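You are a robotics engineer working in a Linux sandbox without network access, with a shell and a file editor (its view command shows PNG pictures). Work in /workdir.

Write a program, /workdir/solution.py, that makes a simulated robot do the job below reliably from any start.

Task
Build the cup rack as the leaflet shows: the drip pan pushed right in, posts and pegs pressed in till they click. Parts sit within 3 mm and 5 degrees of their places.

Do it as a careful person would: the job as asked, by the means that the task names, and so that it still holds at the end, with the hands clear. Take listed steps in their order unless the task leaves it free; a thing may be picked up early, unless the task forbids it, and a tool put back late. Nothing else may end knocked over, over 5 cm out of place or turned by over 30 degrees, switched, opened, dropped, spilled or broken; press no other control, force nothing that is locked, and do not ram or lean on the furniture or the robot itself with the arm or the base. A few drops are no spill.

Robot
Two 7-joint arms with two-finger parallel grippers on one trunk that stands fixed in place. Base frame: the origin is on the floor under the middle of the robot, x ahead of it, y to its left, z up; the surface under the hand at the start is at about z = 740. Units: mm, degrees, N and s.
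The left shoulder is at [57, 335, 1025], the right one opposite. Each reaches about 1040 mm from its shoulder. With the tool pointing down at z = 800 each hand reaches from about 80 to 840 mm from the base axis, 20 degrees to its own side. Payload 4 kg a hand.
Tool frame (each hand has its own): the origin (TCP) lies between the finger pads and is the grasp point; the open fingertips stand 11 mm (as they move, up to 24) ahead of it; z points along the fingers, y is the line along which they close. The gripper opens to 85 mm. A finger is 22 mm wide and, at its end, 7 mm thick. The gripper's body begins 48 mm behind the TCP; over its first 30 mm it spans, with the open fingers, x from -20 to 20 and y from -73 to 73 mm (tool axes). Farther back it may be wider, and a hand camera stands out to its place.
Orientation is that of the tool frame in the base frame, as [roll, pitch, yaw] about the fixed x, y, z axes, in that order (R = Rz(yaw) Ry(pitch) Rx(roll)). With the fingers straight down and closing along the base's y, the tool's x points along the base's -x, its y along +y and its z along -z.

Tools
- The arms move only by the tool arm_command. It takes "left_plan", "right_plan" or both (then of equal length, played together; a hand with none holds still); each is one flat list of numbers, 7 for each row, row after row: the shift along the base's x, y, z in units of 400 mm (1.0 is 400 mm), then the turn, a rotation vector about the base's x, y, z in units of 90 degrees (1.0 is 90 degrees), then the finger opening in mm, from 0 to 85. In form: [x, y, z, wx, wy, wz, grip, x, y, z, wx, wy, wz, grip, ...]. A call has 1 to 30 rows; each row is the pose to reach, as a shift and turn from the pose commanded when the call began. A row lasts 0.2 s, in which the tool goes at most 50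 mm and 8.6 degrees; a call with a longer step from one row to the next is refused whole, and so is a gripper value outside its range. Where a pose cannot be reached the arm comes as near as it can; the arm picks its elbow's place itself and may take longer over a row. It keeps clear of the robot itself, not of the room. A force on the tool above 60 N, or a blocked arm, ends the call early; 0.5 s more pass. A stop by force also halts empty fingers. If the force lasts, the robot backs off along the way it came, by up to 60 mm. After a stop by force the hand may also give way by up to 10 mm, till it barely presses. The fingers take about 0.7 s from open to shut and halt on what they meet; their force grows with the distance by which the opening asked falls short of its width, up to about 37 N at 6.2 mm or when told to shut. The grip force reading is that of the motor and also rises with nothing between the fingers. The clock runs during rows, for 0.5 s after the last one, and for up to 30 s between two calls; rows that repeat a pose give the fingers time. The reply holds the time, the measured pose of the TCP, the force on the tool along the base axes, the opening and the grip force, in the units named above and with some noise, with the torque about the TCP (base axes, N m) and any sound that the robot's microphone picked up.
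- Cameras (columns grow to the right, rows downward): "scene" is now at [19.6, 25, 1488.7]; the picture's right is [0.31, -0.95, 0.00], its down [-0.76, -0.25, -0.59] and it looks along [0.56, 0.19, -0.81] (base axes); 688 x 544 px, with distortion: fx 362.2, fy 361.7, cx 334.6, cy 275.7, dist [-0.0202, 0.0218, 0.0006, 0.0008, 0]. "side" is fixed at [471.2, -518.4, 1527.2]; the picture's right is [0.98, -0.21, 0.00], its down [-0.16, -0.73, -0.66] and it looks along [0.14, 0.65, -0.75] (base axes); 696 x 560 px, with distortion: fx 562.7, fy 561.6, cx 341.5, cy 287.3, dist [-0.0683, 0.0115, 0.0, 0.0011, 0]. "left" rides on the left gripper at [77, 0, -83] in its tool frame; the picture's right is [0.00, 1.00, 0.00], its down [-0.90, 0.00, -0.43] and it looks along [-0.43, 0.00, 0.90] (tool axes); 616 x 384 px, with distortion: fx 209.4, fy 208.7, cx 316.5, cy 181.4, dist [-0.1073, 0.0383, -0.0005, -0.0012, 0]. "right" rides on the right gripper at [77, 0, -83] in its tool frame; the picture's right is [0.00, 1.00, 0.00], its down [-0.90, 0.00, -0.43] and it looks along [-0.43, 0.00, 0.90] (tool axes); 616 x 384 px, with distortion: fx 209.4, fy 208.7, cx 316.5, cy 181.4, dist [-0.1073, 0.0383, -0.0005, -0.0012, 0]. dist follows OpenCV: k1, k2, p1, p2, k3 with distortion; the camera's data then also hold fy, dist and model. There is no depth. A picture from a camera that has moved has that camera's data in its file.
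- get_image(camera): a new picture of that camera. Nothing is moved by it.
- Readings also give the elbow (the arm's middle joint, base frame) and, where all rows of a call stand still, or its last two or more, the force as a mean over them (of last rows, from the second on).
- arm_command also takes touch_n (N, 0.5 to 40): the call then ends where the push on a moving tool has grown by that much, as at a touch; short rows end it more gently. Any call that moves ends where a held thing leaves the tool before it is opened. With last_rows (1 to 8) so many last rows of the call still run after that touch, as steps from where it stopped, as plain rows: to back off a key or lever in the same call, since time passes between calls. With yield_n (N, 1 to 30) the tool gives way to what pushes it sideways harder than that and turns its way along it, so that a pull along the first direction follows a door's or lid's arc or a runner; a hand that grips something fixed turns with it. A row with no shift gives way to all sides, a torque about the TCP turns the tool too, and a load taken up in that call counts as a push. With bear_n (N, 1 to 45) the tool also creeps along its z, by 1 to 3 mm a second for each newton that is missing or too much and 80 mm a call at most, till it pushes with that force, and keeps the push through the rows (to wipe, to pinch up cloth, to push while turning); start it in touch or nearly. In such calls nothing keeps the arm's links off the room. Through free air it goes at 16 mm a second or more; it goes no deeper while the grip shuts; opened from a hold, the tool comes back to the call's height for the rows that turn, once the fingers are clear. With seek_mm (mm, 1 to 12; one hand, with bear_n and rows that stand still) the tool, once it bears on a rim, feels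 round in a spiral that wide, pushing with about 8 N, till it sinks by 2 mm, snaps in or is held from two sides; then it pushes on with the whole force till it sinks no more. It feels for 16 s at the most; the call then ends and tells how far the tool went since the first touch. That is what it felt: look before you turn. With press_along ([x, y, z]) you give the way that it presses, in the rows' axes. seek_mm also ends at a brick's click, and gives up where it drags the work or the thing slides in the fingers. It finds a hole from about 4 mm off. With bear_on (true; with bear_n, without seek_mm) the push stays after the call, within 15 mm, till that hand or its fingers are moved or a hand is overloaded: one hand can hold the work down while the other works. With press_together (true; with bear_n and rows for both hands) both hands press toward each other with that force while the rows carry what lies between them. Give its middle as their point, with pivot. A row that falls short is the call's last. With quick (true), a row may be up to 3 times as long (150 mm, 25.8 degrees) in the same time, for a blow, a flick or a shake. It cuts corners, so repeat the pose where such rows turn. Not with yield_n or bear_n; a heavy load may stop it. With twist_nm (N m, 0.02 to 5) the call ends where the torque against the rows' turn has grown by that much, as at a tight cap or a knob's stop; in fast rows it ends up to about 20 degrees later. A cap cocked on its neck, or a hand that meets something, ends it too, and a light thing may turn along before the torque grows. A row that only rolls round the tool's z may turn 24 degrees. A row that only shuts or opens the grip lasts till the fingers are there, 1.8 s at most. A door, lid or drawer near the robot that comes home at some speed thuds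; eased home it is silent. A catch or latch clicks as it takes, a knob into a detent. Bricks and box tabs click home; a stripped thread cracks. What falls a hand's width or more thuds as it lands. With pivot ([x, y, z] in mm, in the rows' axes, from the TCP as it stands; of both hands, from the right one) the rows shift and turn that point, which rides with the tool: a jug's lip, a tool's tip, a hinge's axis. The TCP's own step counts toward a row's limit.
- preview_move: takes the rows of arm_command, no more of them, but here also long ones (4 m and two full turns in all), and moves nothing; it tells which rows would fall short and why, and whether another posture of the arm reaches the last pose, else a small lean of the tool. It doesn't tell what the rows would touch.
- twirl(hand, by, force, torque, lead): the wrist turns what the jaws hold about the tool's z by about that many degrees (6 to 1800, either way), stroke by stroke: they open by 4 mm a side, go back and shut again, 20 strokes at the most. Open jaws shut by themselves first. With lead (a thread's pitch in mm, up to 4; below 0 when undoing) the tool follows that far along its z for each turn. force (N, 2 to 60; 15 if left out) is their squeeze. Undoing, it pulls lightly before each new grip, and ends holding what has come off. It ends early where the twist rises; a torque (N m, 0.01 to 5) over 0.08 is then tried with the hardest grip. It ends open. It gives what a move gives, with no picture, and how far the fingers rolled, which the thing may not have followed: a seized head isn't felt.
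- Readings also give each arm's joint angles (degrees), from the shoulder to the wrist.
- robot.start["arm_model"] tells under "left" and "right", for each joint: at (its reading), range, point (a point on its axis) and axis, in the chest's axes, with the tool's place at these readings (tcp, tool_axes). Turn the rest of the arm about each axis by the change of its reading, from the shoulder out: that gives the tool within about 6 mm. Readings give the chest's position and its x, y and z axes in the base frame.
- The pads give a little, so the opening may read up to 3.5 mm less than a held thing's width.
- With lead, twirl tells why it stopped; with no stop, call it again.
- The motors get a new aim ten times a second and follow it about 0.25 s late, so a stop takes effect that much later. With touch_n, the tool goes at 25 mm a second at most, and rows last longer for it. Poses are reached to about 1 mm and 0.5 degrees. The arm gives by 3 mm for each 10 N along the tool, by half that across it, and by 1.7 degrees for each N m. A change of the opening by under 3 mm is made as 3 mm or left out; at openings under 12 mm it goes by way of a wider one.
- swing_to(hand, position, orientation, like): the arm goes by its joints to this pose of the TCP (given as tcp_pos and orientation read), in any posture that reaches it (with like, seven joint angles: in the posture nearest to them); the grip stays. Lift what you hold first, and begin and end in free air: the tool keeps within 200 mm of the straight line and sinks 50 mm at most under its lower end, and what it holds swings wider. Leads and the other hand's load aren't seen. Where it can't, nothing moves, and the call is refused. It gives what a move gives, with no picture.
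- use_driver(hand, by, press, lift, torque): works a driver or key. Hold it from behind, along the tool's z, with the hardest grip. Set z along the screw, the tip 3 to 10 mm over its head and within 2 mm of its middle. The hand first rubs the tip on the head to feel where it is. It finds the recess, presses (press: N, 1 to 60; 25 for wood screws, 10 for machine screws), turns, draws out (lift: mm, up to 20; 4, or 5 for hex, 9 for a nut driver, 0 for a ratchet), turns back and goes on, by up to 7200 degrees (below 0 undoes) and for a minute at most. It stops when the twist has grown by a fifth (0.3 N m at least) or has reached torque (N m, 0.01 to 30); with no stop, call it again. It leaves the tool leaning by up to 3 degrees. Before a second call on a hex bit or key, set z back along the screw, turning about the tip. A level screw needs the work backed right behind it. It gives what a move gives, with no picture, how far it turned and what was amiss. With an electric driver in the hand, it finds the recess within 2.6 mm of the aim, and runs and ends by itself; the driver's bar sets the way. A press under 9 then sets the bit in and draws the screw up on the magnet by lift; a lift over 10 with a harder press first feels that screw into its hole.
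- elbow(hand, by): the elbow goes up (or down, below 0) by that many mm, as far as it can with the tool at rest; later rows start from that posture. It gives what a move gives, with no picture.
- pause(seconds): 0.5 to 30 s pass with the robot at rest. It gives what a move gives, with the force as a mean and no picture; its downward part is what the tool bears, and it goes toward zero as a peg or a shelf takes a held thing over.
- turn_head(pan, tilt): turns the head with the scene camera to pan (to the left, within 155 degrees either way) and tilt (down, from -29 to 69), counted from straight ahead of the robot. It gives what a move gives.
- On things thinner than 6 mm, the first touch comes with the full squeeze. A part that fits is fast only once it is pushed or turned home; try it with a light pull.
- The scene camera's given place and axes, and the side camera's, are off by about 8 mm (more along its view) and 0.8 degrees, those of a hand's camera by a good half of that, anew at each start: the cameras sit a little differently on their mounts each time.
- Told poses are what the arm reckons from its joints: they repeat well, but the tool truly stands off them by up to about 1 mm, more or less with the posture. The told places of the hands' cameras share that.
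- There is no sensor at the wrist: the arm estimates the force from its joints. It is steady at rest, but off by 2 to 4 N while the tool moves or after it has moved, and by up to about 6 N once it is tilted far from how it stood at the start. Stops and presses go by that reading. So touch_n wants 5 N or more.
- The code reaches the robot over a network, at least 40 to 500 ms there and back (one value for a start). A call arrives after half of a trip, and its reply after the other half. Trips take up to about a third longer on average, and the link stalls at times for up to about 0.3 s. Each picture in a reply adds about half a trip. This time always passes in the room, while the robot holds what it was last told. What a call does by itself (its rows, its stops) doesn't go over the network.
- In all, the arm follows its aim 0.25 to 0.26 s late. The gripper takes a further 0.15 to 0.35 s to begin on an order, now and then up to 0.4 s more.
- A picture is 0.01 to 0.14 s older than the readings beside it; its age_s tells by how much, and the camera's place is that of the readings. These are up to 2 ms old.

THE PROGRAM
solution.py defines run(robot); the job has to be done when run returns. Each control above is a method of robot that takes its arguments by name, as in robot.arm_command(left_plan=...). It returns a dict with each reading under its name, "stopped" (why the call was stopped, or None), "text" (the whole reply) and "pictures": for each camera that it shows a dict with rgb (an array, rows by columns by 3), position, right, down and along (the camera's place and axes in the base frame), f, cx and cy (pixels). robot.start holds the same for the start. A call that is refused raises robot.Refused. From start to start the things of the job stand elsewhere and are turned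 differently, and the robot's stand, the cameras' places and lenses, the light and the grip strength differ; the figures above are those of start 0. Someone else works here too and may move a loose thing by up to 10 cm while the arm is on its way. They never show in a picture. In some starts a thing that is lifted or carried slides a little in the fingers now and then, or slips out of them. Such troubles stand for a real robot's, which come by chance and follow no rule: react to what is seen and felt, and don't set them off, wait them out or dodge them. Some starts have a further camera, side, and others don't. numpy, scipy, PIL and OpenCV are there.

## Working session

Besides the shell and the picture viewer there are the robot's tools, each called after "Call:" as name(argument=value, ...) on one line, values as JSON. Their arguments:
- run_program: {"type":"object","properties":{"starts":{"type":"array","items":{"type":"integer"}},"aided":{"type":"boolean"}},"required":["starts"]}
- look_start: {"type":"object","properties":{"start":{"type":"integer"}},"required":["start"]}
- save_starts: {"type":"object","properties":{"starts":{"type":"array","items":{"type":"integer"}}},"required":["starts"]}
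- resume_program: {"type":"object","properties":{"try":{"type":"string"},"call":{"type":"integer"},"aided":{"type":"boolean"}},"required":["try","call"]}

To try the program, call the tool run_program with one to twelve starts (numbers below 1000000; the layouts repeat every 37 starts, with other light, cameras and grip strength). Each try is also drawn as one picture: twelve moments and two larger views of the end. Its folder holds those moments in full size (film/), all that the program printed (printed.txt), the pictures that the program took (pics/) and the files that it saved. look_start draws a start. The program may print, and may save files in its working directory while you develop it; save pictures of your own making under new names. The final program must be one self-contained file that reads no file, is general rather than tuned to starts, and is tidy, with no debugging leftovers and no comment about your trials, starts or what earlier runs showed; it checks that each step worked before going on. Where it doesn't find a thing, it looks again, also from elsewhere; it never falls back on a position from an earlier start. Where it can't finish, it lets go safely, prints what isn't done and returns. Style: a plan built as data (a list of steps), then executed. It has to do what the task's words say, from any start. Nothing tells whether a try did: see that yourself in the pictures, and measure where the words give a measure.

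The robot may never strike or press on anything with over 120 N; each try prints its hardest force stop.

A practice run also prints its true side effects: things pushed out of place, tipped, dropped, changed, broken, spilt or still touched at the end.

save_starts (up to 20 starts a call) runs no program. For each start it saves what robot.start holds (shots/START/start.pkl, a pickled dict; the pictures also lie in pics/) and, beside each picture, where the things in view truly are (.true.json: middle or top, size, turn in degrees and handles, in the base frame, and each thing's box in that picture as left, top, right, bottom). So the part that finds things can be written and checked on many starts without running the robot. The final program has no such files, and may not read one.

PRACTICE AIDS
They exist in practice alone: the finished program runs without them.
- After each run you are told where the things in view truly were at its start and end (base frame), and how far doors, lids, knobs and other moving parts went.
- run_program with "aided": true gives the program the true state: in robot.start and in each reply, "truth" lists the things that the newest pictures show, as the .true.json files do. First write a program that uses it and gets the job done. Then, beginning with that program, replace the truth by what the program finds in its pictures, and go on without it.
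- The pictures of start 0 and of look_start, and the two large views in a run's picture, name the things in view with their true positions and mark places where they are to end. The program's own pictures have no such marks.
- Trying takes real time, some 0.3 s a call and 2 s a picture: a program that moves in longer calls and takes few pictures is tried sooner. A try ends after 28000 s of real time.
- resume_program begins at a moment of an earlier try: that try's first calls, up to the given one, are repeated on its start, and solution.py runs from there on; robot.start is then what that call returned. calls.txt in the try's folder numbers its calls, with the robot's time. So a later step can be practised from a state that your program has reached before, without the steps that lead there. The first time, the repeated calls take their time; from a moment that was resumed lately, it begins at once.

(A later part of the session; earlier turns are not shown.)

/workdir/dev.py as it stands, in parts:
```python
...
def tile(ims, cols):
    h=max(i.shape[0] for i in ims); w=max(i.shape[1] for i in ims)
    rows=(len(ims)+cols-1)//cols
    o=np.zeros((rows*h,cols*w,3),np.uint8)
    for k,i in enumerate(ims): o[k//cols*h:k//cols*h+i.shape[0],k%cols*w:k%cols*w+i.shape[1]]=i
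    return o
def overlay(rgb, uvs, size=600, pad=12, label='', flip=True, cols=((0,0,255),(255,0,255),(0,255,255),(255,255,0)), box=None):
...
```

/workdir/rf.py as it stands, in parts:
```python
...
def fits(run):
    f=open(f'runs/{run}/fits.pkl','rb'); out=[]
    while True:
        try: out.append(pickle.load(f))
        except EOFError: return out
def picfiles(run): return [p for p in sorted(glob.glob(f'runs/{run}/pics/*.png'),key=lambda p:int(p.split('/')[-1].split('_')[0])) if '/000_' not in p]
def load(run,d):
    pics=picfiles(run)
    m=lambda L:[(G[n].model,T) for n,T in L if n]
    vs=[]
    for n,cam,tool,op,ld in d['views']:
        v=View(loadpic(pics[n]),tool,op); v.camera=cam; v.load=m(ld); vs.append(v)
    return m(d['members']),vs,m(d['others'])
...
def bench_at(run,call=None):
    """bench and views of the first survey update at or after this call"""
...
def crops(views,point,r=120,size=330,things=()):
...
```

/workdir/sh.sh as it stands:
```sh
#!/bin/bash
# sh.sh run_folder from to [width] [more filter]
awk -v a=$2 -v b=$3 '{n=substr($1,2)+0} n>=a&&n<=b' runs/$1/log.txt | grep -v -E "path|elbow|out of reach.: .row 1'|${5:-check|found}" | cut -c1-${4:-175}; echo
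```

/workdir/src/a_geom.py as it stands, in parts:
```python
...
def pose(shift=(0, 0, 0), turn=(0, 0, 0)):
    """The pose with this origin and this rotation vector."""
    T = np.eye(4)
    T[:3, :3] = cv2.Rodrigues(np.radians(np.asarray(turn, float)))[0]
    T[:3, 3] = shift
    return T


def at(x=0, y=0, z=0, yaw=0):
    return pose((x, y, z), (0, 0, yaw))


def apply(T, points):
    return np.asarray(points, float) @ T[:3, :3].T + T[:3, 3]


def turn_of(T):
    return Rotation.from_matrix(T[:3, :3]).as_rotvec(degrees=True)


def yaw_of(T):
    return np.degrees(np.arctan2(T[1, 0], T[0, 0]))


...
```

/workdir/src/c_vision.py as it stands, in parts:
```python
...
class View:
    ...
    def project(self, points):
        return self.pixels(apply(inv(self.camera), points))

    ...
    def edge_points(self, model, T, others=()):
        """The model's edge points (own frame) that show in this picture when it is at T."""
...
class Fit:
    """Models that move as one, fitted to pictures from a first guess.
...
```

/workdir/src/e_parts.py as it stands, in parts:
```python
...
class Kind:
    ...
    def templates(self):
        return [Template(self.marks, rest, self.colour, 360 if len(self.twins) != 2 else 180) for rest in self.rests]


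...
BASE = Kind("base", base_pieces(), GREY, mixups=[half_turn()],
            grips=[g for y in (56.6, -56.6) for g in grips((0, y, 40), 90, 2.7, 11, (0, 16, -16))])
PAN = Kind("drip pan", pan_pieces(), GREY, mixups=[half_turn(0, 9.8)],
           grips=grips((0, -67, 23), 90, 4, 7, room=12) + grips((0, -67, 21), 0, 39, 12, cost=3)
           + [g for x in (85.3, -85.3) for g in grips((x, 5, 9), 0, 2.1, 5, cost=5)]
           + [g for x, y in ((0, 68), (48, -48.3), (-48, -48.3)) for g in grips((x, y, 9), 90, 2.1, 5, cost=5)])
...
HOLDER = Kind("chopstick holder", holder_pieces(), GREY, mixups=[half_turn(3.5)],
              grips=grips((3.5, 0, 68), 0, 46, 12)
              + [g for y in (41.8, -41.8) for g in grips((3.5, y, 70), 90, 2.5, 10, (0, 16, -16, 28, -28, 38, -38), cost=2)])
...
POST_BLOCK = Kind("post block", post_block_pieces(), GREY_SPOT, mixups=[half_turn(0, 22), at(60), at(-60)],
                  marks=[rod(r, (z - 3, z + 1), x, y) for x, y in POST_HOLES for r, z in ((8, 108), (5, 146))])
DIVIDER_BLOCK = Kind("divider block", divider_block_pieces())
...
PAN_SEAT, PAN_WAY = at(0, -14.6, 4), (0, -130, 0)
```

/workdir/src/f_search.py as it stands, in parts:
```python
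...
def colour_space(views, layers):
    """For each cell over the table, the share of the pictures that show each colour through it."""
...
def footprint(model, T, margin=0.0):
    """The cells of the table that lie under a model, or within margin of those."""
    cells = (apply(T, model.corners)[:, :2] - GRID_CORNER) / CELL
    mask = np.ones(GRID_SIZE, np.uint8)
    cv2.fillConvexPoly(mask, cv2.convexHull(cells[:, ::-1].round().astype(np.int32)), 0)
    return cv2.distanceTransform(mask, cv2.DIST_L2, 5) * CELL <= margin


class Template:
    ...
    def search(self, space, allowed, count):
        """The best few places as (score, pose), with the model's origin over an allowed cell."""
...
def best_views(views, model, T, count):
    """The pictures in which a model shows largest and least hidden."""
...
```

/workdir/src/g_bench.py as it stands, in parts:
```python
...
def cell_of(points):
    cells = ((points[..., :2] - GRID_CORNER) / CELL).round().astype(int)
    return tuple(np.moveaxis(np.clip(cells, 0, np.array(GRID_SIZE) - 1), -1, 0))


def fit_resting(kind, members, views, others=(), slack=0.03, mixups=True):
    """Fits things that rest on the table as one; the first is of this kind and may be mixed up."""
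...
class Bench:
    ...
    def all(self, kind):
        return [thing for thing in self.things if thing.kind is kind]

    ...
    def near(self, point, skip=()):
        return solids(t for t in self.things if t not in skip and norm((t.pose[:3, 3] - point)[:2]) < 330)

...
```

View /workdir/v/a.png

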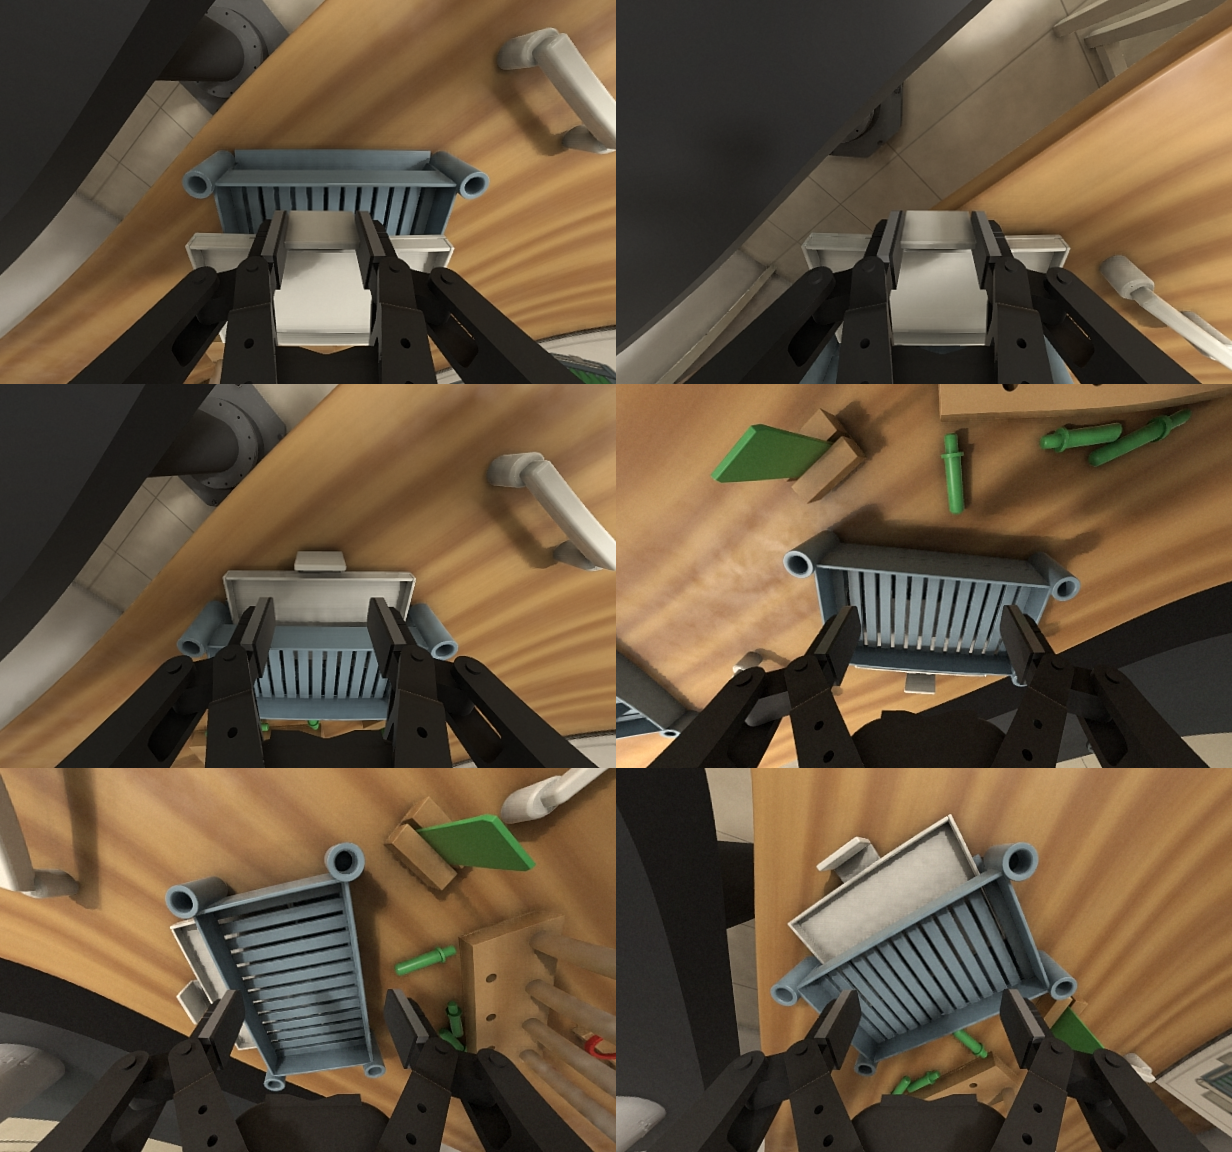

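```bash
cd /workdir && for d in runs/013_start* runs/012*; do echo "== $d"; awk '/leg drip pan/{buf=""} {buf=buf"\n"$0} /DONE drip|base is not where/{print buf; exit}' $d/log.txt | grep -E "leg|grip|true-est|enter|locate base|seated|measure" | tail -7 | cut -c1-140; done
```

```text
== runs/013_start0
#46 81s locate base 0.66 [0.5 -0.2 -0.0 -0.0 -0.0 0.0]
#49 86s       true-est [-0.7 0.2 -1.9] tilt 2/0.4 yaw -0.3
#51 93s enter -2.14 [-1.0 2.0 -0.1] [-3.2 1.7 2.1] False
#54 95s locate base 0.64 [1.8 -2.1 -0.0 -0.0 -0.0 -0.0]
#54 95s   measure drip pan 0.67 0 [1.1 0.1 -0.0 0.5 0.1 0.1]
#54 95s seated drip pan 0.67 [1.1 0.1 -0.0] 0.48
#54 95s    DONE drip pan true-est [0.2 1.0 0.0] tilt 0/0.5 yaw -0.1 | host true-est [0.9 0.4 0.0] tilt 0/0.0 yaw -0.0
== runs/013_start12
#101 210s locate base 0.72 [-1.3 -0.2 0.0 -0.0 -0.0 0.0]
#104 215s       true-est [2.7 0.6 0.1] tilt 0/0.2 yaw -0.4
#106 224s enter -2.06 [2.1 0.3 -0.7] [1.4 1.1 -1.7] False
#109 227s locate base 0.73 [-1.8 0.2 0.0 -0.0 -0.0 -0.0]
#109 227s   measure drip pan 0.78 0 [0.2 -0.1 0.0 0.4 0.2 -0.2]
#109 227s seated drip pan 0.78 [0.2 -0.1 0.0] 0.46
#109 227s    DONE drip pan true-est [1.7 -0.7 -0.0] tilt 0/0.4 yaw 0.1 | host true-est [1.3 -0.4 -0.0] tilt 0/0.0 yaw -0.1
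== runs/013_start14
#85 167s grip 39.90 [0.9 0.2 0.1] 40.10
#87 168s       true-est [1.7 0.0 -0.5] tilt 0/0.5 yaw -0.5
#89 174s       true-est [-1.1 0.6 -1.1] tilt 0/0.2 yaw -0.5
#89 174s locate base 0.79 [0.4 0.5 0.0 0.0 0.0 -0.0]
#92 179s       true-est [-1.3 0.4 -0.7] tilt 1/0.4 yaw 0.0
#94 187s enter -4.21 [-3.3 2.6 -0.2] [1.0 0.4 0.4] False
#97 190s locate base 0.38 [-0.7 0.2 0.0 -0.0 0.0 -0.6]
== runs/013_start18
#74 172s locate base 0.71 [-0.9 -1.3 0.0 -0.0 -0.0 0.0]
#77 178s       true-est [1.2 -0.1 -0.9] tilt 0/0.3 yaw 0.5
#79 186s enter -2.50 [2.5 -0.6 0.2] [3.3 -1.3 -2.6] False
#82 190s locate base 0.73 [-2.2 0.2 0.0 -0.0 -0.0 0.1]
#82 190s   measure drip pan 0.73 0 [0.1 -0.2 0.0 0.2 0.0 0.0]
#82 190s seated drip pan 0.73 [0.1 -0.2 0.0] 0.16
#82 190s    DONE drip pan true-est [1.2 -0.3 -0.0] tilt 0/0.2 yaw 0.6 | host true-est [0.8 -0.1 0.0] tilt 0/0.0 yaw 0.6
== runs/013_start2
#116 242s locate base 0.65 [0.4 -0.1 0.1 0.0 0.0 0.1]
#119 247s       true-est [-1.5 1.0 -1.7] tilt 0/0.1 yaw -0.3
#121 255s enter -2.39 [-2.0 1.3 -0.7] [-3.4 1.0 -1.3] False
#124 258s locate base 0.62 [2.4 -2.3 0.1 0.0 0.0 -0.1]
#124 258s   measure drip pan 0.74 0 [0.2 -0.4 0.0 -1.7 -0.1 -0.1]
#124 258s seated drip pan 0.74 [0.2 -0.4 0.0] 1.75
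#124 258s    DONE drip pan true-est [-2.0 0.7 -0.0] tilt 0/1.7 yaw 0.5 | host true-est [-1.3 0.0 0.0] tilt 0/0.0 yaw 0.4
== runs/013_start20
== runs/013_start29
#60 133s locate base 0.78 [0.9 -0.1 -0.0 -0.0 -0.0 0.0]
#63 139s       true-est [-1.2 1.0 -0.2] tilt 1/0.3 yaw 0.1
#65 148s enter -1.45 [-1.2 0.9 -0.4] [-2.7 0.9 -1.2] False
#68 151s locate base 0.75 [1.0 -0.6 0.0 -0.0 -0.0 -0.1]
#68 151s   measure drip pan 0.76 0 [-0.2 -0.0 0.0 0.1 -0.0 0.1]
#68 151s seated drip pan 0.76 [-0.2 -0.0 0.0] 0.13
#68 151s    DONE drip pan true-est [-1.4 0.3 -0.0] tilt 0/0.1 yaw 0.2 | host true-est [-0.4 -0.1 0.0] tilt 0/0.0 yaw 0.3
== runs/013_start36
#65 131s locate base 0.68 [0.1 0.5 -0.0 0.0 0.0 -0.2]
#69 138s       true-est [1.3 -0.4 -2.2] tilt 2/2.3 yaw 0.5
#71 145s enter -2.44 [2.4 0.1 0.2] [2.8 0.0 -0.8] False
#74 148s locate base 0.68 [-3.3 -0.4 0.1 -0.0 -0.0 -0.1]
#74 148s   measure drip pan 0.70 0 [0.9 -0.2 0.0 -0.0 0.1 0.2]
#74 148s seated drip pan 0.70 [0.9 -0.2 0.0] 0.18
#74 148s    DONE drip pan true-est [0.7 -0.4 -0.0] tilt 0/0.1 yaw 0.2 | host true-est [0.3 -0.6 0.0] tilt 0/0.0 yaw 0.3
== runs/013_start6
#60 112s locate base 0.85 [0.1 -0.6 0.0 0.0 -0.0 -0.3]
#63 117s       true-est [0.5 0.8 -0.7] tilt 0/0.3 yaw 0.5
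#65 125s enter -3.05 [-1.8 2.5 -0.7] [-0.8 0.3 0.9] False
#68 128s locate base 0.80 [1.9 -2.6 0.0 0.0 0.0 0.1]
#68 128s   measure drip pan 0.74 0 [0.4 -0.3 0.0 0.2 0.0 0.1]
#68 128s seated drip pan 0.74 [0.4 -0.3 0.0] 0.20
#68 128s    DONE drip pan true-est [-0.1 1.6 -0.0] tilt 0/0.2 yaw 0.3 | host true-est [0.3 0.6 -0.0] tilt 0/0.0 yaw 0.4
== runs/013_start8
#62 118s locate base 0.73 [-0.1 0.4 0.0 -0.0 0.0 -0.2]
#65 123s       true-est [0.8 0.8 -1.5] tilt 1/0.3 yaw -0.6
#67 130s enter -2.60 [2.6 -0.5 -0.5] [3.3 0.5 -1.7] False
#70 133s locate base 0.57 [-2.8 0.8 -0.0 -0.0 -0.0 -0.6]
#70 133s   measure drip pan 0.72 0 [0.1 -0.1 0.0 -0.1 0.1 0.0]
#70 133s seated drip pan 0.72 [0.1 -0.1 0.0] 0.14
#70 133s    DONE drip pan true-est [1.0 -0.1 -0.0] tilt 0/0.1 yaw -0.1 | host true-est [-0.4 -0.3 -0.0] tilt 0/0.0 yaw -0.1
== runs/012_start12
#89 194s       true-est [1.0 0.1 -0.4] tilt 0/0.4 yaw 0.1
#91 198s       true-est [1.6 0.2 -0.6] tilt 1/0.3 yaw -0.3
#91 198s locate base 0.73 [-0.9 0.1 0.0 -0.0 -0.0 0.1]
#95 205s       true-est [1.6 -0.3 -0.5] tilt 1/0.2 yaw -0.3
#100 217s locate base 0.74 [-2.4 -0.1 0.0 -0.0 -0.0 0.1]
#100 217s seated 0.78 [0.1 -0.0 0.0 0.5 0.1 0.1]
#100 217s    DONE drip pan true-est [1.6 0.2 -0.0] tilt 0/0.0 yaw -0.5 | host true-est [1.2 0.3 -0.0] tilt 0/0.0 yaw -0.5
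== runs/012_start4
#100 177s       true-est [-0.6 -0.2 -0.8] tilt 0/0.5 yaw -0.4
#102 180s       true-est [0.5 0.4 -0.2] tilt 0/0.2 yaw 0.1
#102 180s locate base 0.86 [-0.7 -0.3 0.0 -0.0 -0.0 0.0]
#105 185s       true-est [-0.0 -0.1 -0.0] tilt 0/0.2 yaw 0.1
#110 195s locate base 0.81 [2.7 -2.1 0.0 0.0 0.0 0.4]
#110 195s seated 0.79 [-0.4 -0.4 0.0 0.7 0.0 -0.2]
#110 195s    DONE drip pan true-est [0.5 1.0 0.0] tilt 0/0.0 yaw -0.5 | host true-est [0.2 0.3 0.0] tilt 0/0.0 yaw -0.5
== runs/012_start5
#57 95s       true-est [-1.1 -0.3 -0.3] tilt 0/0.3 yaw 0.5
#59 100s       true-est [-0.5 1.1 -0.1] tilt 1/0.0 yaw 0.1
#59 100s locate base 0.82 [-0.0 -0.8 0.0 0.0 0.0 -0.0]
#62 104s       true-est [-0.5 0.9 -0.2] tilt 1/0.2 yaw 0.2
#67 115s locate base 0.50 [1.5 -1.5 0.0 -0.0 -0.0 -0.8]
#67 115s seated 0.74 [0.2 1.2 0.0 1.1 0.0 0.7]
#67 115s    DONE drip pan true-est [-0.3 0.8 -0.0] tilt 0/0.0 yaw 1.2 | host true-est [0.7 0.4 -0.0] tilt 0/0.0 yaw 1.2
== runs/012_start9
#89 163s       true-est [0.5 -1.3 -1.2] tilt 0/0.4 yaw -0.3
#92 168s       true-est [0.3 -1.9 -1.0] tilt 1/0.3 yaw 0.4
#92 168s locate base 0.80 [0.5 1.2 -0.0 0.0 0.0 0.0]
#95 173s       true-est [-0.0 -1.8 -1.3] tilt 1/0.3 yaw 0.5
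#100 183s locate base 0.77 [-0.2 2.7 -0.0 -0.0 -0.0 0.0]
#100 183s seated 0.75 [-0.4 -0.3 -0.0 0.1 -0.3 0.1]
#100 183s    DONE drip pan true-est [-0.5 -2.7 -0.0] tilt 0/0.0 yaw 0.3 | host true-est [0.4 -1.3 0.0] tilt 0/0.0 yaw 0.3
```

```bash
cd /workdir && python3 - <<'E'
from rf import *
run='013_start14'
b,vs=bench_at(run,135)
base=b.all(BASE)[0]; print(base.pose[:3,3],yaw_of(base.pose))
ot=[(BASE.model,base.pose)]
res=[]
for out in (30,38,44,50,58):
  for x in (-6,0,6):
    T=base.pose@at(x,-out)@PAN_SEAT
    seen=best_views(vs,PAN.model,T,6)
    f=Fit([(PAN.model,T)],seen,T,[4,4,2,1,1,3],(6,4,2,2),ot)
    res.append((f.score,inv(base.pose)@f.pose,f.pose))
res.sort(key=lambda r:-r[0])
for s,T,_ in res[:5]: print(round(s,2),T[:3,3].round(1),turn_of(T).round(1))
T=res[0][2]
cv2.imwrite('v/a.png',tile(crops(vs,T[:3,3],150,420,[(PAN.model,T)])[:6],3))
E
```

```text
[431.36532066  91.28029894 740.        ] 48.9005093172841
0.3 [ -3.  -38.7   3.3] [ 2.3  0.  -2.9]
0.27 [  5.5 -41.1   1.4] [ 1.8  0.3 -1.4]
0.26 [  1.1 -44.7  -2.1] [ 1.8 -0.1 -0.6]
0.23 [  5.1 -65.    3.2] [-0.1  0.6 -0.5]
0.22 [  6.2 -53.    4.1] [-0.7 -1.6  0.2]
```

View /workdir/v/a.png

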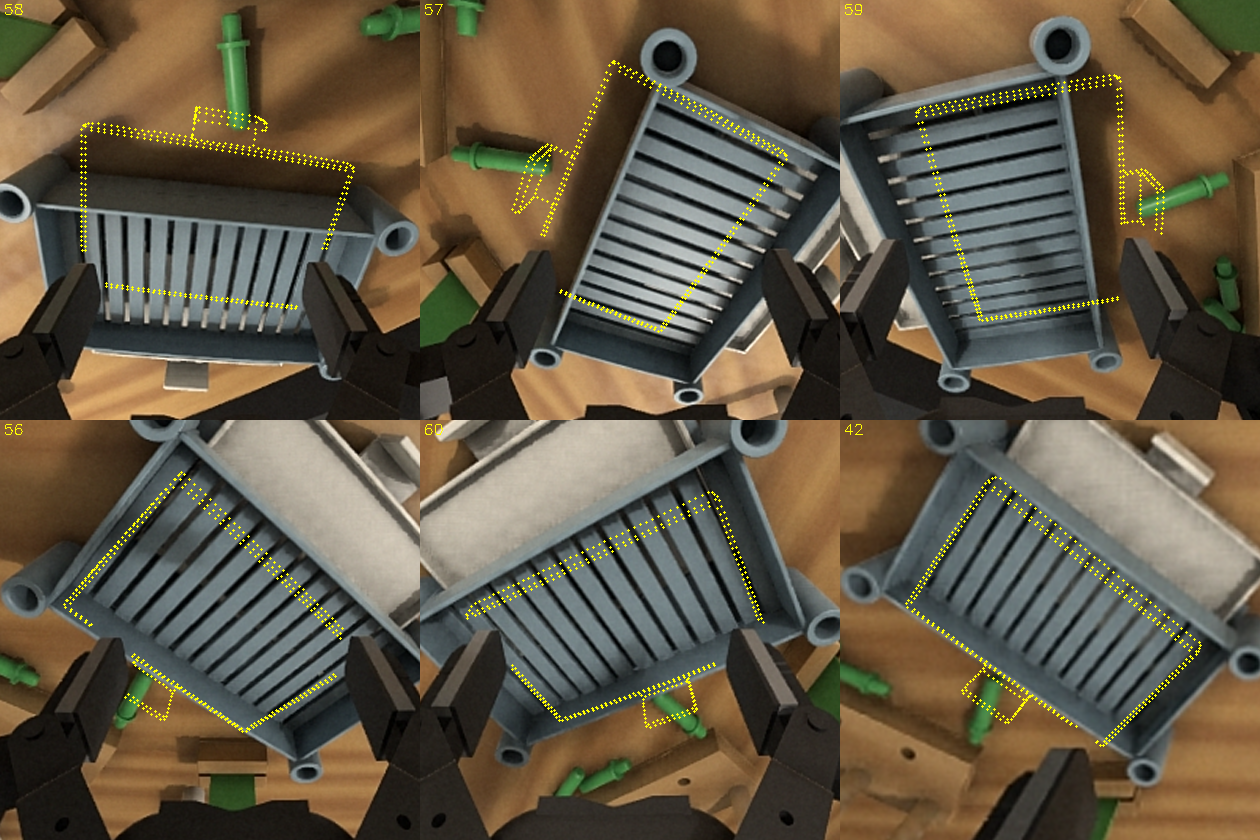

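```bash
cd /workdir && python3 - <<'E'
from rf import *
run='013_start14'
b,vs=bench_at(run,135)
base=b.all(BASE)[0]; base.pose=base.pose@at(yaw=180)
ot=[(BASE.model,base.pose)]
res=[]
for out in (30,38,44,50,58):
  for x in (0,):
    T=base.pose@at(x,-out)@PAN_SEAT
    seen=best_views(vs,PAN.model,T,6)
    f=Fit([(PAN.model,T)],seen,T,[4,4,2,1,1,3],(6,4,2,2),ot)
    res.append((f.score,inv(base.pose)@f.pose,f.pose))
res.sort(key=lambda r:-r[0])
for s,T,_ in res[:5]: print(round(s,2),T[:3,3].round(1),turn_of(T).round(1))
# the base in the picture taken just before the push
ds=[d for d in fits(run) if d['call']==92][0]; me,v92,_=load(run,ds); v=v92[0]
old=[d for d in fits(run) if d['call']==89 and d['members'][0][0]=='BASE'][-1]; T0=old['motion']@old['members'][0][1]
ims=[]
for T in (T0,base.pose):
    ims.append(overlay(v.rgb,[v.project(apply(T,v.edge_points(BASE.model,T,me)[0]))],620,label='',box=[(100,200),(520,384)]))
pics=picfiles(run)
cv2.imwrite('v/a.png',tile(ims,1))
E
```

```text
0.81 [ -0.7 -57.4   5.2] [ 0.6 -0.   0.3]
0.67 [  0.3 -58.    7.5] [ 4.2  0.5 -0.7]
0.64 [ -0.8 -55.8   3.3] [-3.1  0.2  0.3]
0.55 [ -1.  -50.9  -1.5] [-2.1 -0.7  0.3]
0.37 [ -0.8 -70.9   2.7] [ 4.4 -1.9 -0. ]
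```

View /workdir/v/a.png

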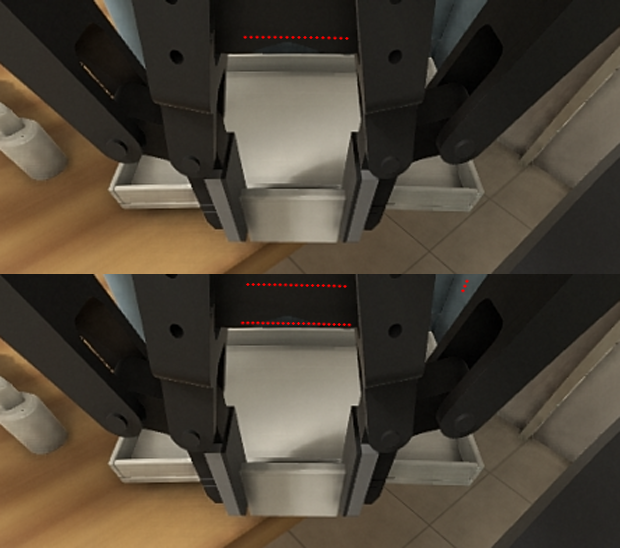

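```bash
cd /workdir && ./sh.sh 013_start18 0 40 150 "check" | head -40; grep -E "look round|found chop" runs/013_start18/log.txt | head; python3 - <<'E'
from rf import *
run='013_start18'
b,vs=bench_at(run,30)
T=np.array([931,-209,780.])
cv2.imwrite('v/a.png',tile(crops(vs,T,130,310)[:8],4))
E
grep -i -A1 holder runs/013_start18/printed.txt | head
```

```text
#21 26s found upper tier [560.4 425.2 740.0] 35.38 [0.0 0.0 1.0]
#21 26s found base [576.7 129.8 740.0] -3.59 [0.0 0.0 1.0]
#21 26s found saucer comb [818.7 458.7 740.0] 81.19 [0.0 0.0 1.0]
#21 26s found drip pan [698.7 -222.9 740.0] -90.42 [0.0 0.0 1.0]
#21 26s found upper tier [560.7 420.3 740.0] 35.74 [0.0 0.0 1.0]
#21 26s found base [576.4 133.1 740.0] -3.18 [0.0 0.0 1.0]
#21 26s found saucer comb [815.6 458.9 740.0] 81.59 [0.0 0.0 1.0]
#21 26s found drip pan [699.7 -227.9 740.0] -90.80 [0.0 0.0 1.0]
#21 26s found carrying bar [745.8 227.9 740.0] 0.78 [0.0 0.0 1.0]
#21 26s found carrying bar [485.8 0.1 740.0] 117.26 [0.0 0.0 1.0]
#21 26s found post block [564.0 -272.1 740.0] -89.51 [0.0 0.0 1.0]
#21 26s found divider [542.9 -94.4 744.0] 89.36 [0.0 0.0 1.0]
#21 26s found peg [490.0 -121.2 749.9] -178.39 [1.0 0.0 -0.1]
#21 26s found peg [457.7 -356.4 749.9] 95.47 [1.0 0.0 -0.1]
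#21 26s found peg [441.8 -240.7 749.9] 76.84 [1.0 0.0 -0.1]
#21 26s look round [686.6 -70.7] ['chopstick holder']
#24 50s travel left [440.0 620.0 1040.0] (0.41 0.24) [-40.3 23.7 -4.3 77.6 1.7 78.6 125.9]
#26 62s travel right [646.7 -72.7 876.5] (1.25 0.21) [7.1 48.0 -38.7 80.4 50.8 50.8 121.2]
#30 78s travel right [676.2 -109.3 850.0] (1.21 0.32) [31.2 59.4 32.5 50.7 -28.5 76.4 -111.2]
#33 83s travel right [720.2 -92.5 850.0] (0.84 0.18) [19.2 67.4 -3.0 27.6 2.9 85.0 -53.5]
#35 90s travel right [672.3 -33.3 850.0] (0.66 0.32) [19.3 64.2 -23.8 38.3 21.9 80.4 76.8]
#36 90s   measure post 0.68 0 [-0.4 -0.4 0.0 -0.1 -0.0 0.0]
#36 90s   measure post 0.68 0 [-0.1 -0.2 -0.0 -0.1 0.2 0.0]
#36 90s   measure post 0.68 0 [-0.2 -0.0 -0.0 -0.4 0.4 -0.0]
#36 90s   measure post 0.74 0 [0.1 0.5 -0.0 -0.1 -0.1 0.0]
#36 90s   measure divider 0.72 0 [-0.5 0.1 0.0 -0.1 -0.4 -0.1]
#36 90s site 22.33 [300.0 160.0] 90.00
#37 102s travel right [552.4 77.7 853.1] (0.88 0.35) [49.8 47.1 8.6 73.8 7.6 48.6 -52.1]
#38 102s locate base 0.84 [-0.6 0.2 -0.0 -0.0 0.0 -0.1]
#40 106s lower [-0.9 -0.1 0.3] [1.5 -0.5 2.0]

#21 26s look round [686.6 -70.7] ['chopstick holder']
#124 261s look round [407.4 391.3] ['chopstick holder']
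#163 345s look round [673.0 320.1] ['chopstick holder']
#202 434s look round [820.8 393.5] ['chopstick holder']
#227 484s look round [785.8 -271.5] ['chopstick holder']
#256 546s look round [479.0 433.7] ['chopstick holder']
#293 631s look round [534.9 59.3] ['chopstick holder']
#334 724s look round [455.9 270.0] ['chopstick holder']
Not done: chopstick holder
Not done: divider
```

View /workdir/v/a.png

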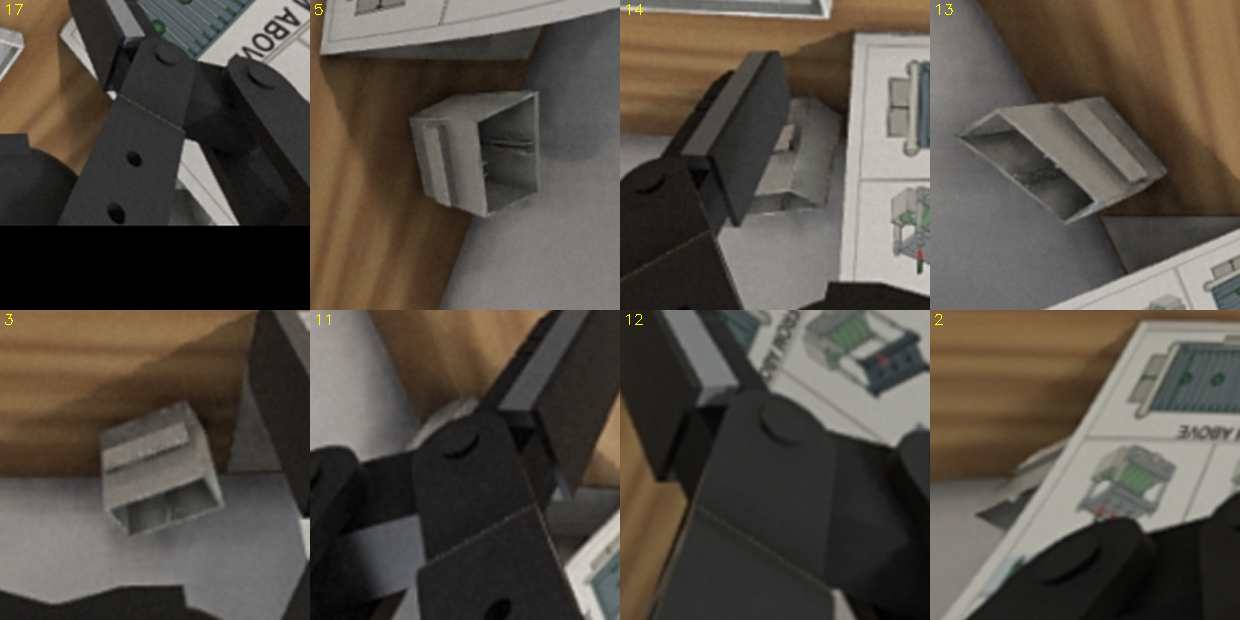

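```bash
cd /workdir && cat > t15.py <<'E'
from rf import *
import time
run='013_start18'
b,vs=bench_at(run,21); vs=vs[:14]
t=time.time(); space=colour_space(vs,36); print(time.time()-t)
allowed=b.top.copy()
for thing in b.things:
    if thing.kind not in (POST_BLOCK, DIVIDER_BLOCK): allowed &= ~footprint(thing.kind.model, thing.pose)
print('top at', b.top[cell_of(np.array([931,-209,0]))])
for s,T in HOLDER.templates[0].search(space,allowed,14):
    seen=best_views(vs,HOLDER.model,T,4)
    f=fit_resting(HOLDER,[(HOLDER.model,T)],seen,b.near(T[:3,3]))
    print(round(s,2),T[:2,3],round(yaw_of(T)),round(f.score,2),[v.number for v in seen])
for yaw in range(-60,61,15):
    T=at(931,-209,740,yaw); seen=best_views(vs,HOLDER.model,T,4)
    f=fit_resting(HOLDER,[(HOLDER.model,T)],seen,b.near(T[:3,3])); print(yaw,round(f.score,2),f.pose[:2,3].round(),round(yaw_of(f.pose)),[v.number for v in seen],[round(Fit([(HOLDER.model,f.pose)],[v],f.pose,[.1]*6,(2,)).score,2) for v in seen])
E
python3 t15.py
```

```text
0.9549703598022461
top at True
0.39 [ 648. -676.] -88 0.35 [11, 7, 9, 5]
0.35 [ 648. -684.] 88 0.33 [11, 7, 9, 3]
0.31 [ 760. -544.] -126 0.23 [7, 11, 9, 3]
0.3 [ 760. -520.] -68 0.24 [7, 11, 9, 5]
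0.3 [ 756. -600.] -49 0.23 [11, 7, 9, 3]
0.29 [ 736. -560.] 0 0.27 [11, 7, 9, 3]
0.29 [ 744. -476.] -175 0.26 [7, 9, 11, 5]
0.28 [ 764. -620.] -107 0.24 [11, 7, 9, 3]
0.28 [500.  60.] 78 0.31 [12, 2, 1, 13]
0.28 [ 736. -504.] 0 0.29 [7, 11, 9, 5]
0.28 [ 740. -476.] 10 0.26 [7, 9, 11, 5]
0.28 [ 744. -644.] -175 0.28 [11, 7, 9, 3]
0.28 [ 760. -620.] 97 0.24 [11, 7, 9, 3]
0.28 [ 716. -532.] 78 0.25 [7, 11, 9, 3]
-60 0.26 [ 933. -216.] 125 [5, 13, 3, 1] [0.27, 0.24, 0.29, 0.24]
-45 0.3 [ 934. -212.] 137 [5, 13, 3, 1] [0.27, 0.3, 0.33, 0.28]
-30 0.37 [ 936. -209.] 152 [5, 13, 3, 1] [0.36, 0.34, 0.43, 0.29]
-15 0.34 [ 939. -208.] 171 [5, 13, 3, 1] [0.31, 0.34, 0.42, 0.26]
0 0.42 [ 938. -207.] -164 [5, 13, 3, 1] [0.4, 0.45, 0.48, 0.3]
15 0.68 [ 930. -208.] 27 [5, 13, 3, 1] [0.73, 0.72, 0.74, 0.4]
30 0.68 [ 930. -208.] 27 [5, 13, 3, 1] [0.73, 0.72, 0.74, 0.4]
45 0.68 [ 930. -208.] 27 [5, 13, 3, 1] [0.73, 0.72, 0.74, 0.4]
60 0.36 [ 936. -207.] -124 [5, 13, 3, 1] [0.32, 0.4, 0.4, 0.27]
```

```bash
cd /workdir && ./sh.sh 013_start6 103 118 190; ./sh.sh 013_start2 158 170 190; python3 rf.py 013_start6 105,110 013_start2 159,164,165 420
```

```text
#103 198s hold chopstick holder 0.50 [-0.1 -0.0 -0.0 0.6 0.3 -0.1] 0.70 [7.1 0.1 3.3] [-0.0 7.0 0.1] 46.00
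#103 198s       true-est [0.1 1.3 0.2] tilt 7/7.1 yaw -0.4
#103 198s locate base 0.77 [0.1 -0.5 0.0 0.0 -0.0 0.0]
#105 201s   ! stopped in row 5 (right hand): touch 
#105 201s lower [1.6 -1.7 -19.1] [2.6 -2.1 1.5]
#106 202s   ! stopped in row 3 (right hand): touch 
#106 202s lower [1.7 -1.7 -19.0] [3.1 -1.8 2.5]
#107 220s   ! None {'the right tool went since the first touch': [-4.3, -0.4, -0.3]}
#107 220s enter 18.19 [5.9 -1.5 -18.2] [7.9 -7.3 11.0] False
#109 222s lower [1.0 2.1 -0.5] [0.2 -3.0 -0.6]
#110 222s hold chopstick holder 0.28 [0.0 -0.0 0.0 0.1 1.0 -0.0] 0.35 [-1.5 -1.7 12.4] [0.7 3.0 0.5] 46.00
#110 222s       true-est [5.1 -8.7 -13.8] tilt 37/7.1 yaw 0.6
#110 222s SETBACK the chopstick holder is not in the fingers as it should be
#112 232s   ! None {'right hand out of reach, approached as far as the arm can': 'row 1 (row 1: joint 4 at its end (1 is at the shoulder); short by 9.0 mm and 0.0 degrees)'}
#112 232s travel right [887.7 -208.3 836.4] (207.30 12.98) [14.0 66.3 -3.2 2.5 2.2 90.6 -10.0]
#113 235s   ! None {'right hand out of reach, approached as far as the arm can': 'row 7 (row 7: joint 4 at its end (1 is at the shoulder); short by 12.0 mm and 0.0 degrees)'}
#113 235s travel right [887.7 -208.3 836.4] (200.96 3.62) [8.8 66.3 -4.0 1.6 1.7 86.4 2.5]
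#115 238s   ! None {'right hand out of reach, approached as far as the arm can': 'row 3 (row 3: joint 4 at its end (1 is at the shoulder); short by 30.0 mm and 0.0 degrees)'}
#115 238s travel right [887.7 -208.3 836.4] (202.05 2.01) [7.4 66.1 -3.0 2.0 0.1 85.2 5.0]
#117 241s SETBACK the right hand does not get to its place

#158 328s   ! stopped in row 2 (right hand): touch 
#158 328s lower [0.8 1.8 -34.8] [0.1 -1.2 -0.6]
#159 330s   ! stopped in row 2 (right hand): touch 
#159 330s lower [0.7 1.2 -34.8] [1.5 -0.7 -0.4]
#160 347s   ! None {'the right tool went since the first touch': [-3.0, -2.8, -1.1]}
#160 347s enter 33.14 [3.4 3.7 -33.1] [-0.6 -4.3 10.1] False
#162 349s   ! stopped in row 2 (right hand): touch 
#162 349s lower [4.1 3.7 -5.6] [0.7 0.7 1.9]
#163 350s   ! stopped in row 2 (right hand): touch 
#163 350s lower [3.6 4.0 -5.7] [-0.5 -1.0 -0.4]
#164 350s hold chopstick holder 0.18 [0.1 -0.0 0.0 0.3 -0.8 -0.0] 0.34 [4.6 -0.7 13.2] [0.4 4.1 0.4] 2.80
#164 350s       true-est [-2.1 -2.4 -5.9] tilt 15/0.2 yaw -0.8
#164 350s SETBACK the chopstick holder is not in the fingers as it should be
#165 358s travel right [746.8 -266.6 839.1] (0.76 0.63) [6.8 64.0 4.6 37.1 -3.3 78.4 83.7]
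#166 360s lower [-0.1 -0.6 0.8] [-0.8 -0.9 -0.4]
#169 368s travel right [380.0 -230.0 1010.0] (0.98 0.25) [0.9 7.3 -18.5 106.3 2.6 67.0 159.8]
```

View /workdir/v/a.png

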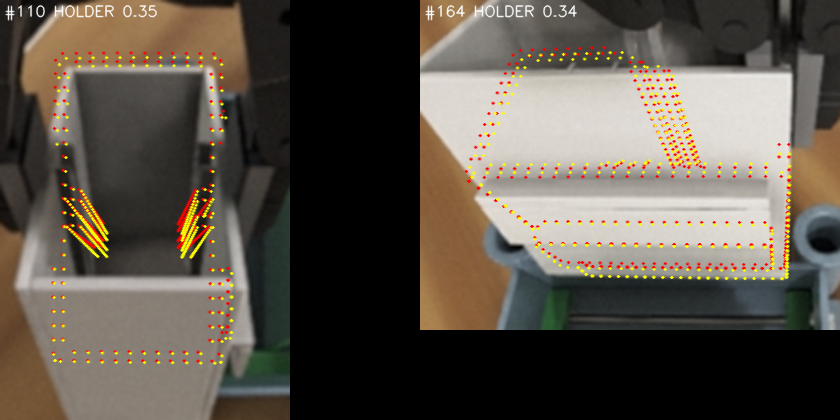

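```bash
cd /workdir && ./sh.sh 013_start6 92 104 170; ./sh.sh 013_start2 144 158 170; python3 rf.py 013_start6 101,103 013_start2 153,156 400
```

```text
#93 180s lower [-0.6 -0.1 0.0] [-0.6 2.3 2.1]
#94 182s grip 46.00 [-0.7 2.0 2.3] 22.40
#96 184s hold chopstick holder 0.60 [-0.1 0.1 -0.0 0.2 -1.8 -0.0] 0.65 [-0.7 -0.1 -0.9] [0.3 -0.3 -0.1] 46.00
#96 184s       true-est [0.0 1.4 0.6] tilt 0/1.9 yaw -0.0
#96 184s vantage 0.00 382.61
#97 191s travel right [262.3 -43.8 904.1] (0.61 0.19) [105.2 34.7 41.0 107.1 9.0 62.1 -122.1]
#98 191s hold chopstick holder 0.60 [-0.1 0.1 -0.0 0.2 -0.8 0.0] 0.66 [1.4 0.1 0.2] [0.1 1.5 0.0] 46.00
#98 191s       true-est [0.9 0.3 0.5] tilt 2/0.9 yaw -0.0
#98 191s locate base 0.73 [0.8 -1.1 0.0 0.0 -0.0 -0.1]
#100 195s travel right [303.0 24.5 877.5] (0.56 0.14) [87.4 42.0 20.7 91.5 16.9 68.1 -129.2]
#101 196s   ! stopped in row 3 (right hand): touch 
#101 196s lower [-0.1 0.1 -20.7] [3.8 -2.0 2.4]
#102 198s   ! stopped in row 3 (right hand): touch 
#102 198s lower [0.1 -0.2 -19.7] [2.4 -0.5 0.1]
#103 198s hold chopstick holder 0.50 [-0.1 -0.0 -0.0 0.6 0.3 -0.1] 0.70 [7.1 0.1 3.3] [-0.0 7.0 0.1] 46.00
#103 198s       true-est [0.1 1.3 0.2] tilt 7/7.1 yaw -0.4
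#103 198s locate base 0.77 [0.1 -0.5 0.0 0.0 -0.0 0.0]

#144 302s travel left [440.0 620.0 1040.0] (0.42 0.25) [-39.7 24.0 -3.6 77.0 1.7 79.1 125.9]
#145 306s travel right [746.8 -266.6 884.3] (2.61 0.10) [6.7 63.1 7.8 30.6 -7.0 86.6 85.0]
#146 306s locate chopstick holder 0.69 [0.5 -0.9 0.0 0.0 -0.0 -0.1]
#148 311s lower [-0.5 0.4 -0.4] [1.2 -0.3 -1.0]
#149 313s grip 2.80 [0.5 -0.3 -0.7] 18.50
#151 314s hold chopstick holder 0.60 [-0.2 0.1 -0.0 -0.8 0.3 0.0] 0.70 [0.5 0.3 -1.2] [0.1 0.7 -0.2] 2.80
#151 314s       true-est [-0.2 0.6 -0.7] tilt 0/0.5 yaw -0.6
#151 314s vantage 350.92 532.73
#152 322s travel right [290.1 -124.9 880.1] (0.56 0.14) [52.9 15.3 13.6 125.2 -5.1 40.8 13.6]
#153 322s hold chopstick holder 0.64 [-0.0 0.0 -0.0 0.0 -0.1 -0.0] 0.64 [-0.1 -0.1 0.0] [0.1 -0.0 -0.1] 2.80
#153 322s       true-est [0.3 0.8 -1.0] tilt 1/0.4 yaw -0.7
#153 322s locate base 0.66 [0.9 -1.2 0.0 -0.0 0.0 -0.2]
#154 324s   ! stopped in row 3 (right hand): touch 
#154 324s lower [0.8 -1.0 -20.7] [-0.2 -1.9 0.7]
#155 325s   ! stopped in row 3 (right hand): touch 
#155 325s lower [0.7 -0.9 -20.6] [0.4 -1.9 0.8]
#156 325s hold chopstick holder 0.62 [-0.1 -0.0 -0.0 -0.0 0.0 -0.0] 0.63 [-0.0 -0.0 -0.0] [0.0 0.1 -0.2] 2.80
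#156 325s       true-est [-0.1 0.6 -0.9] tilt 0/0.2 yaw 0.2
#156 325s locate base 0.64 [-0.1 0.2 0.0 -0.0 0.0 0.0]
#158 328s   ! stopped in row 2 (right hand): touch 
#158 328s lower [0.8 1.8 -34.8] [0.1 -1.2 -0.6]
```

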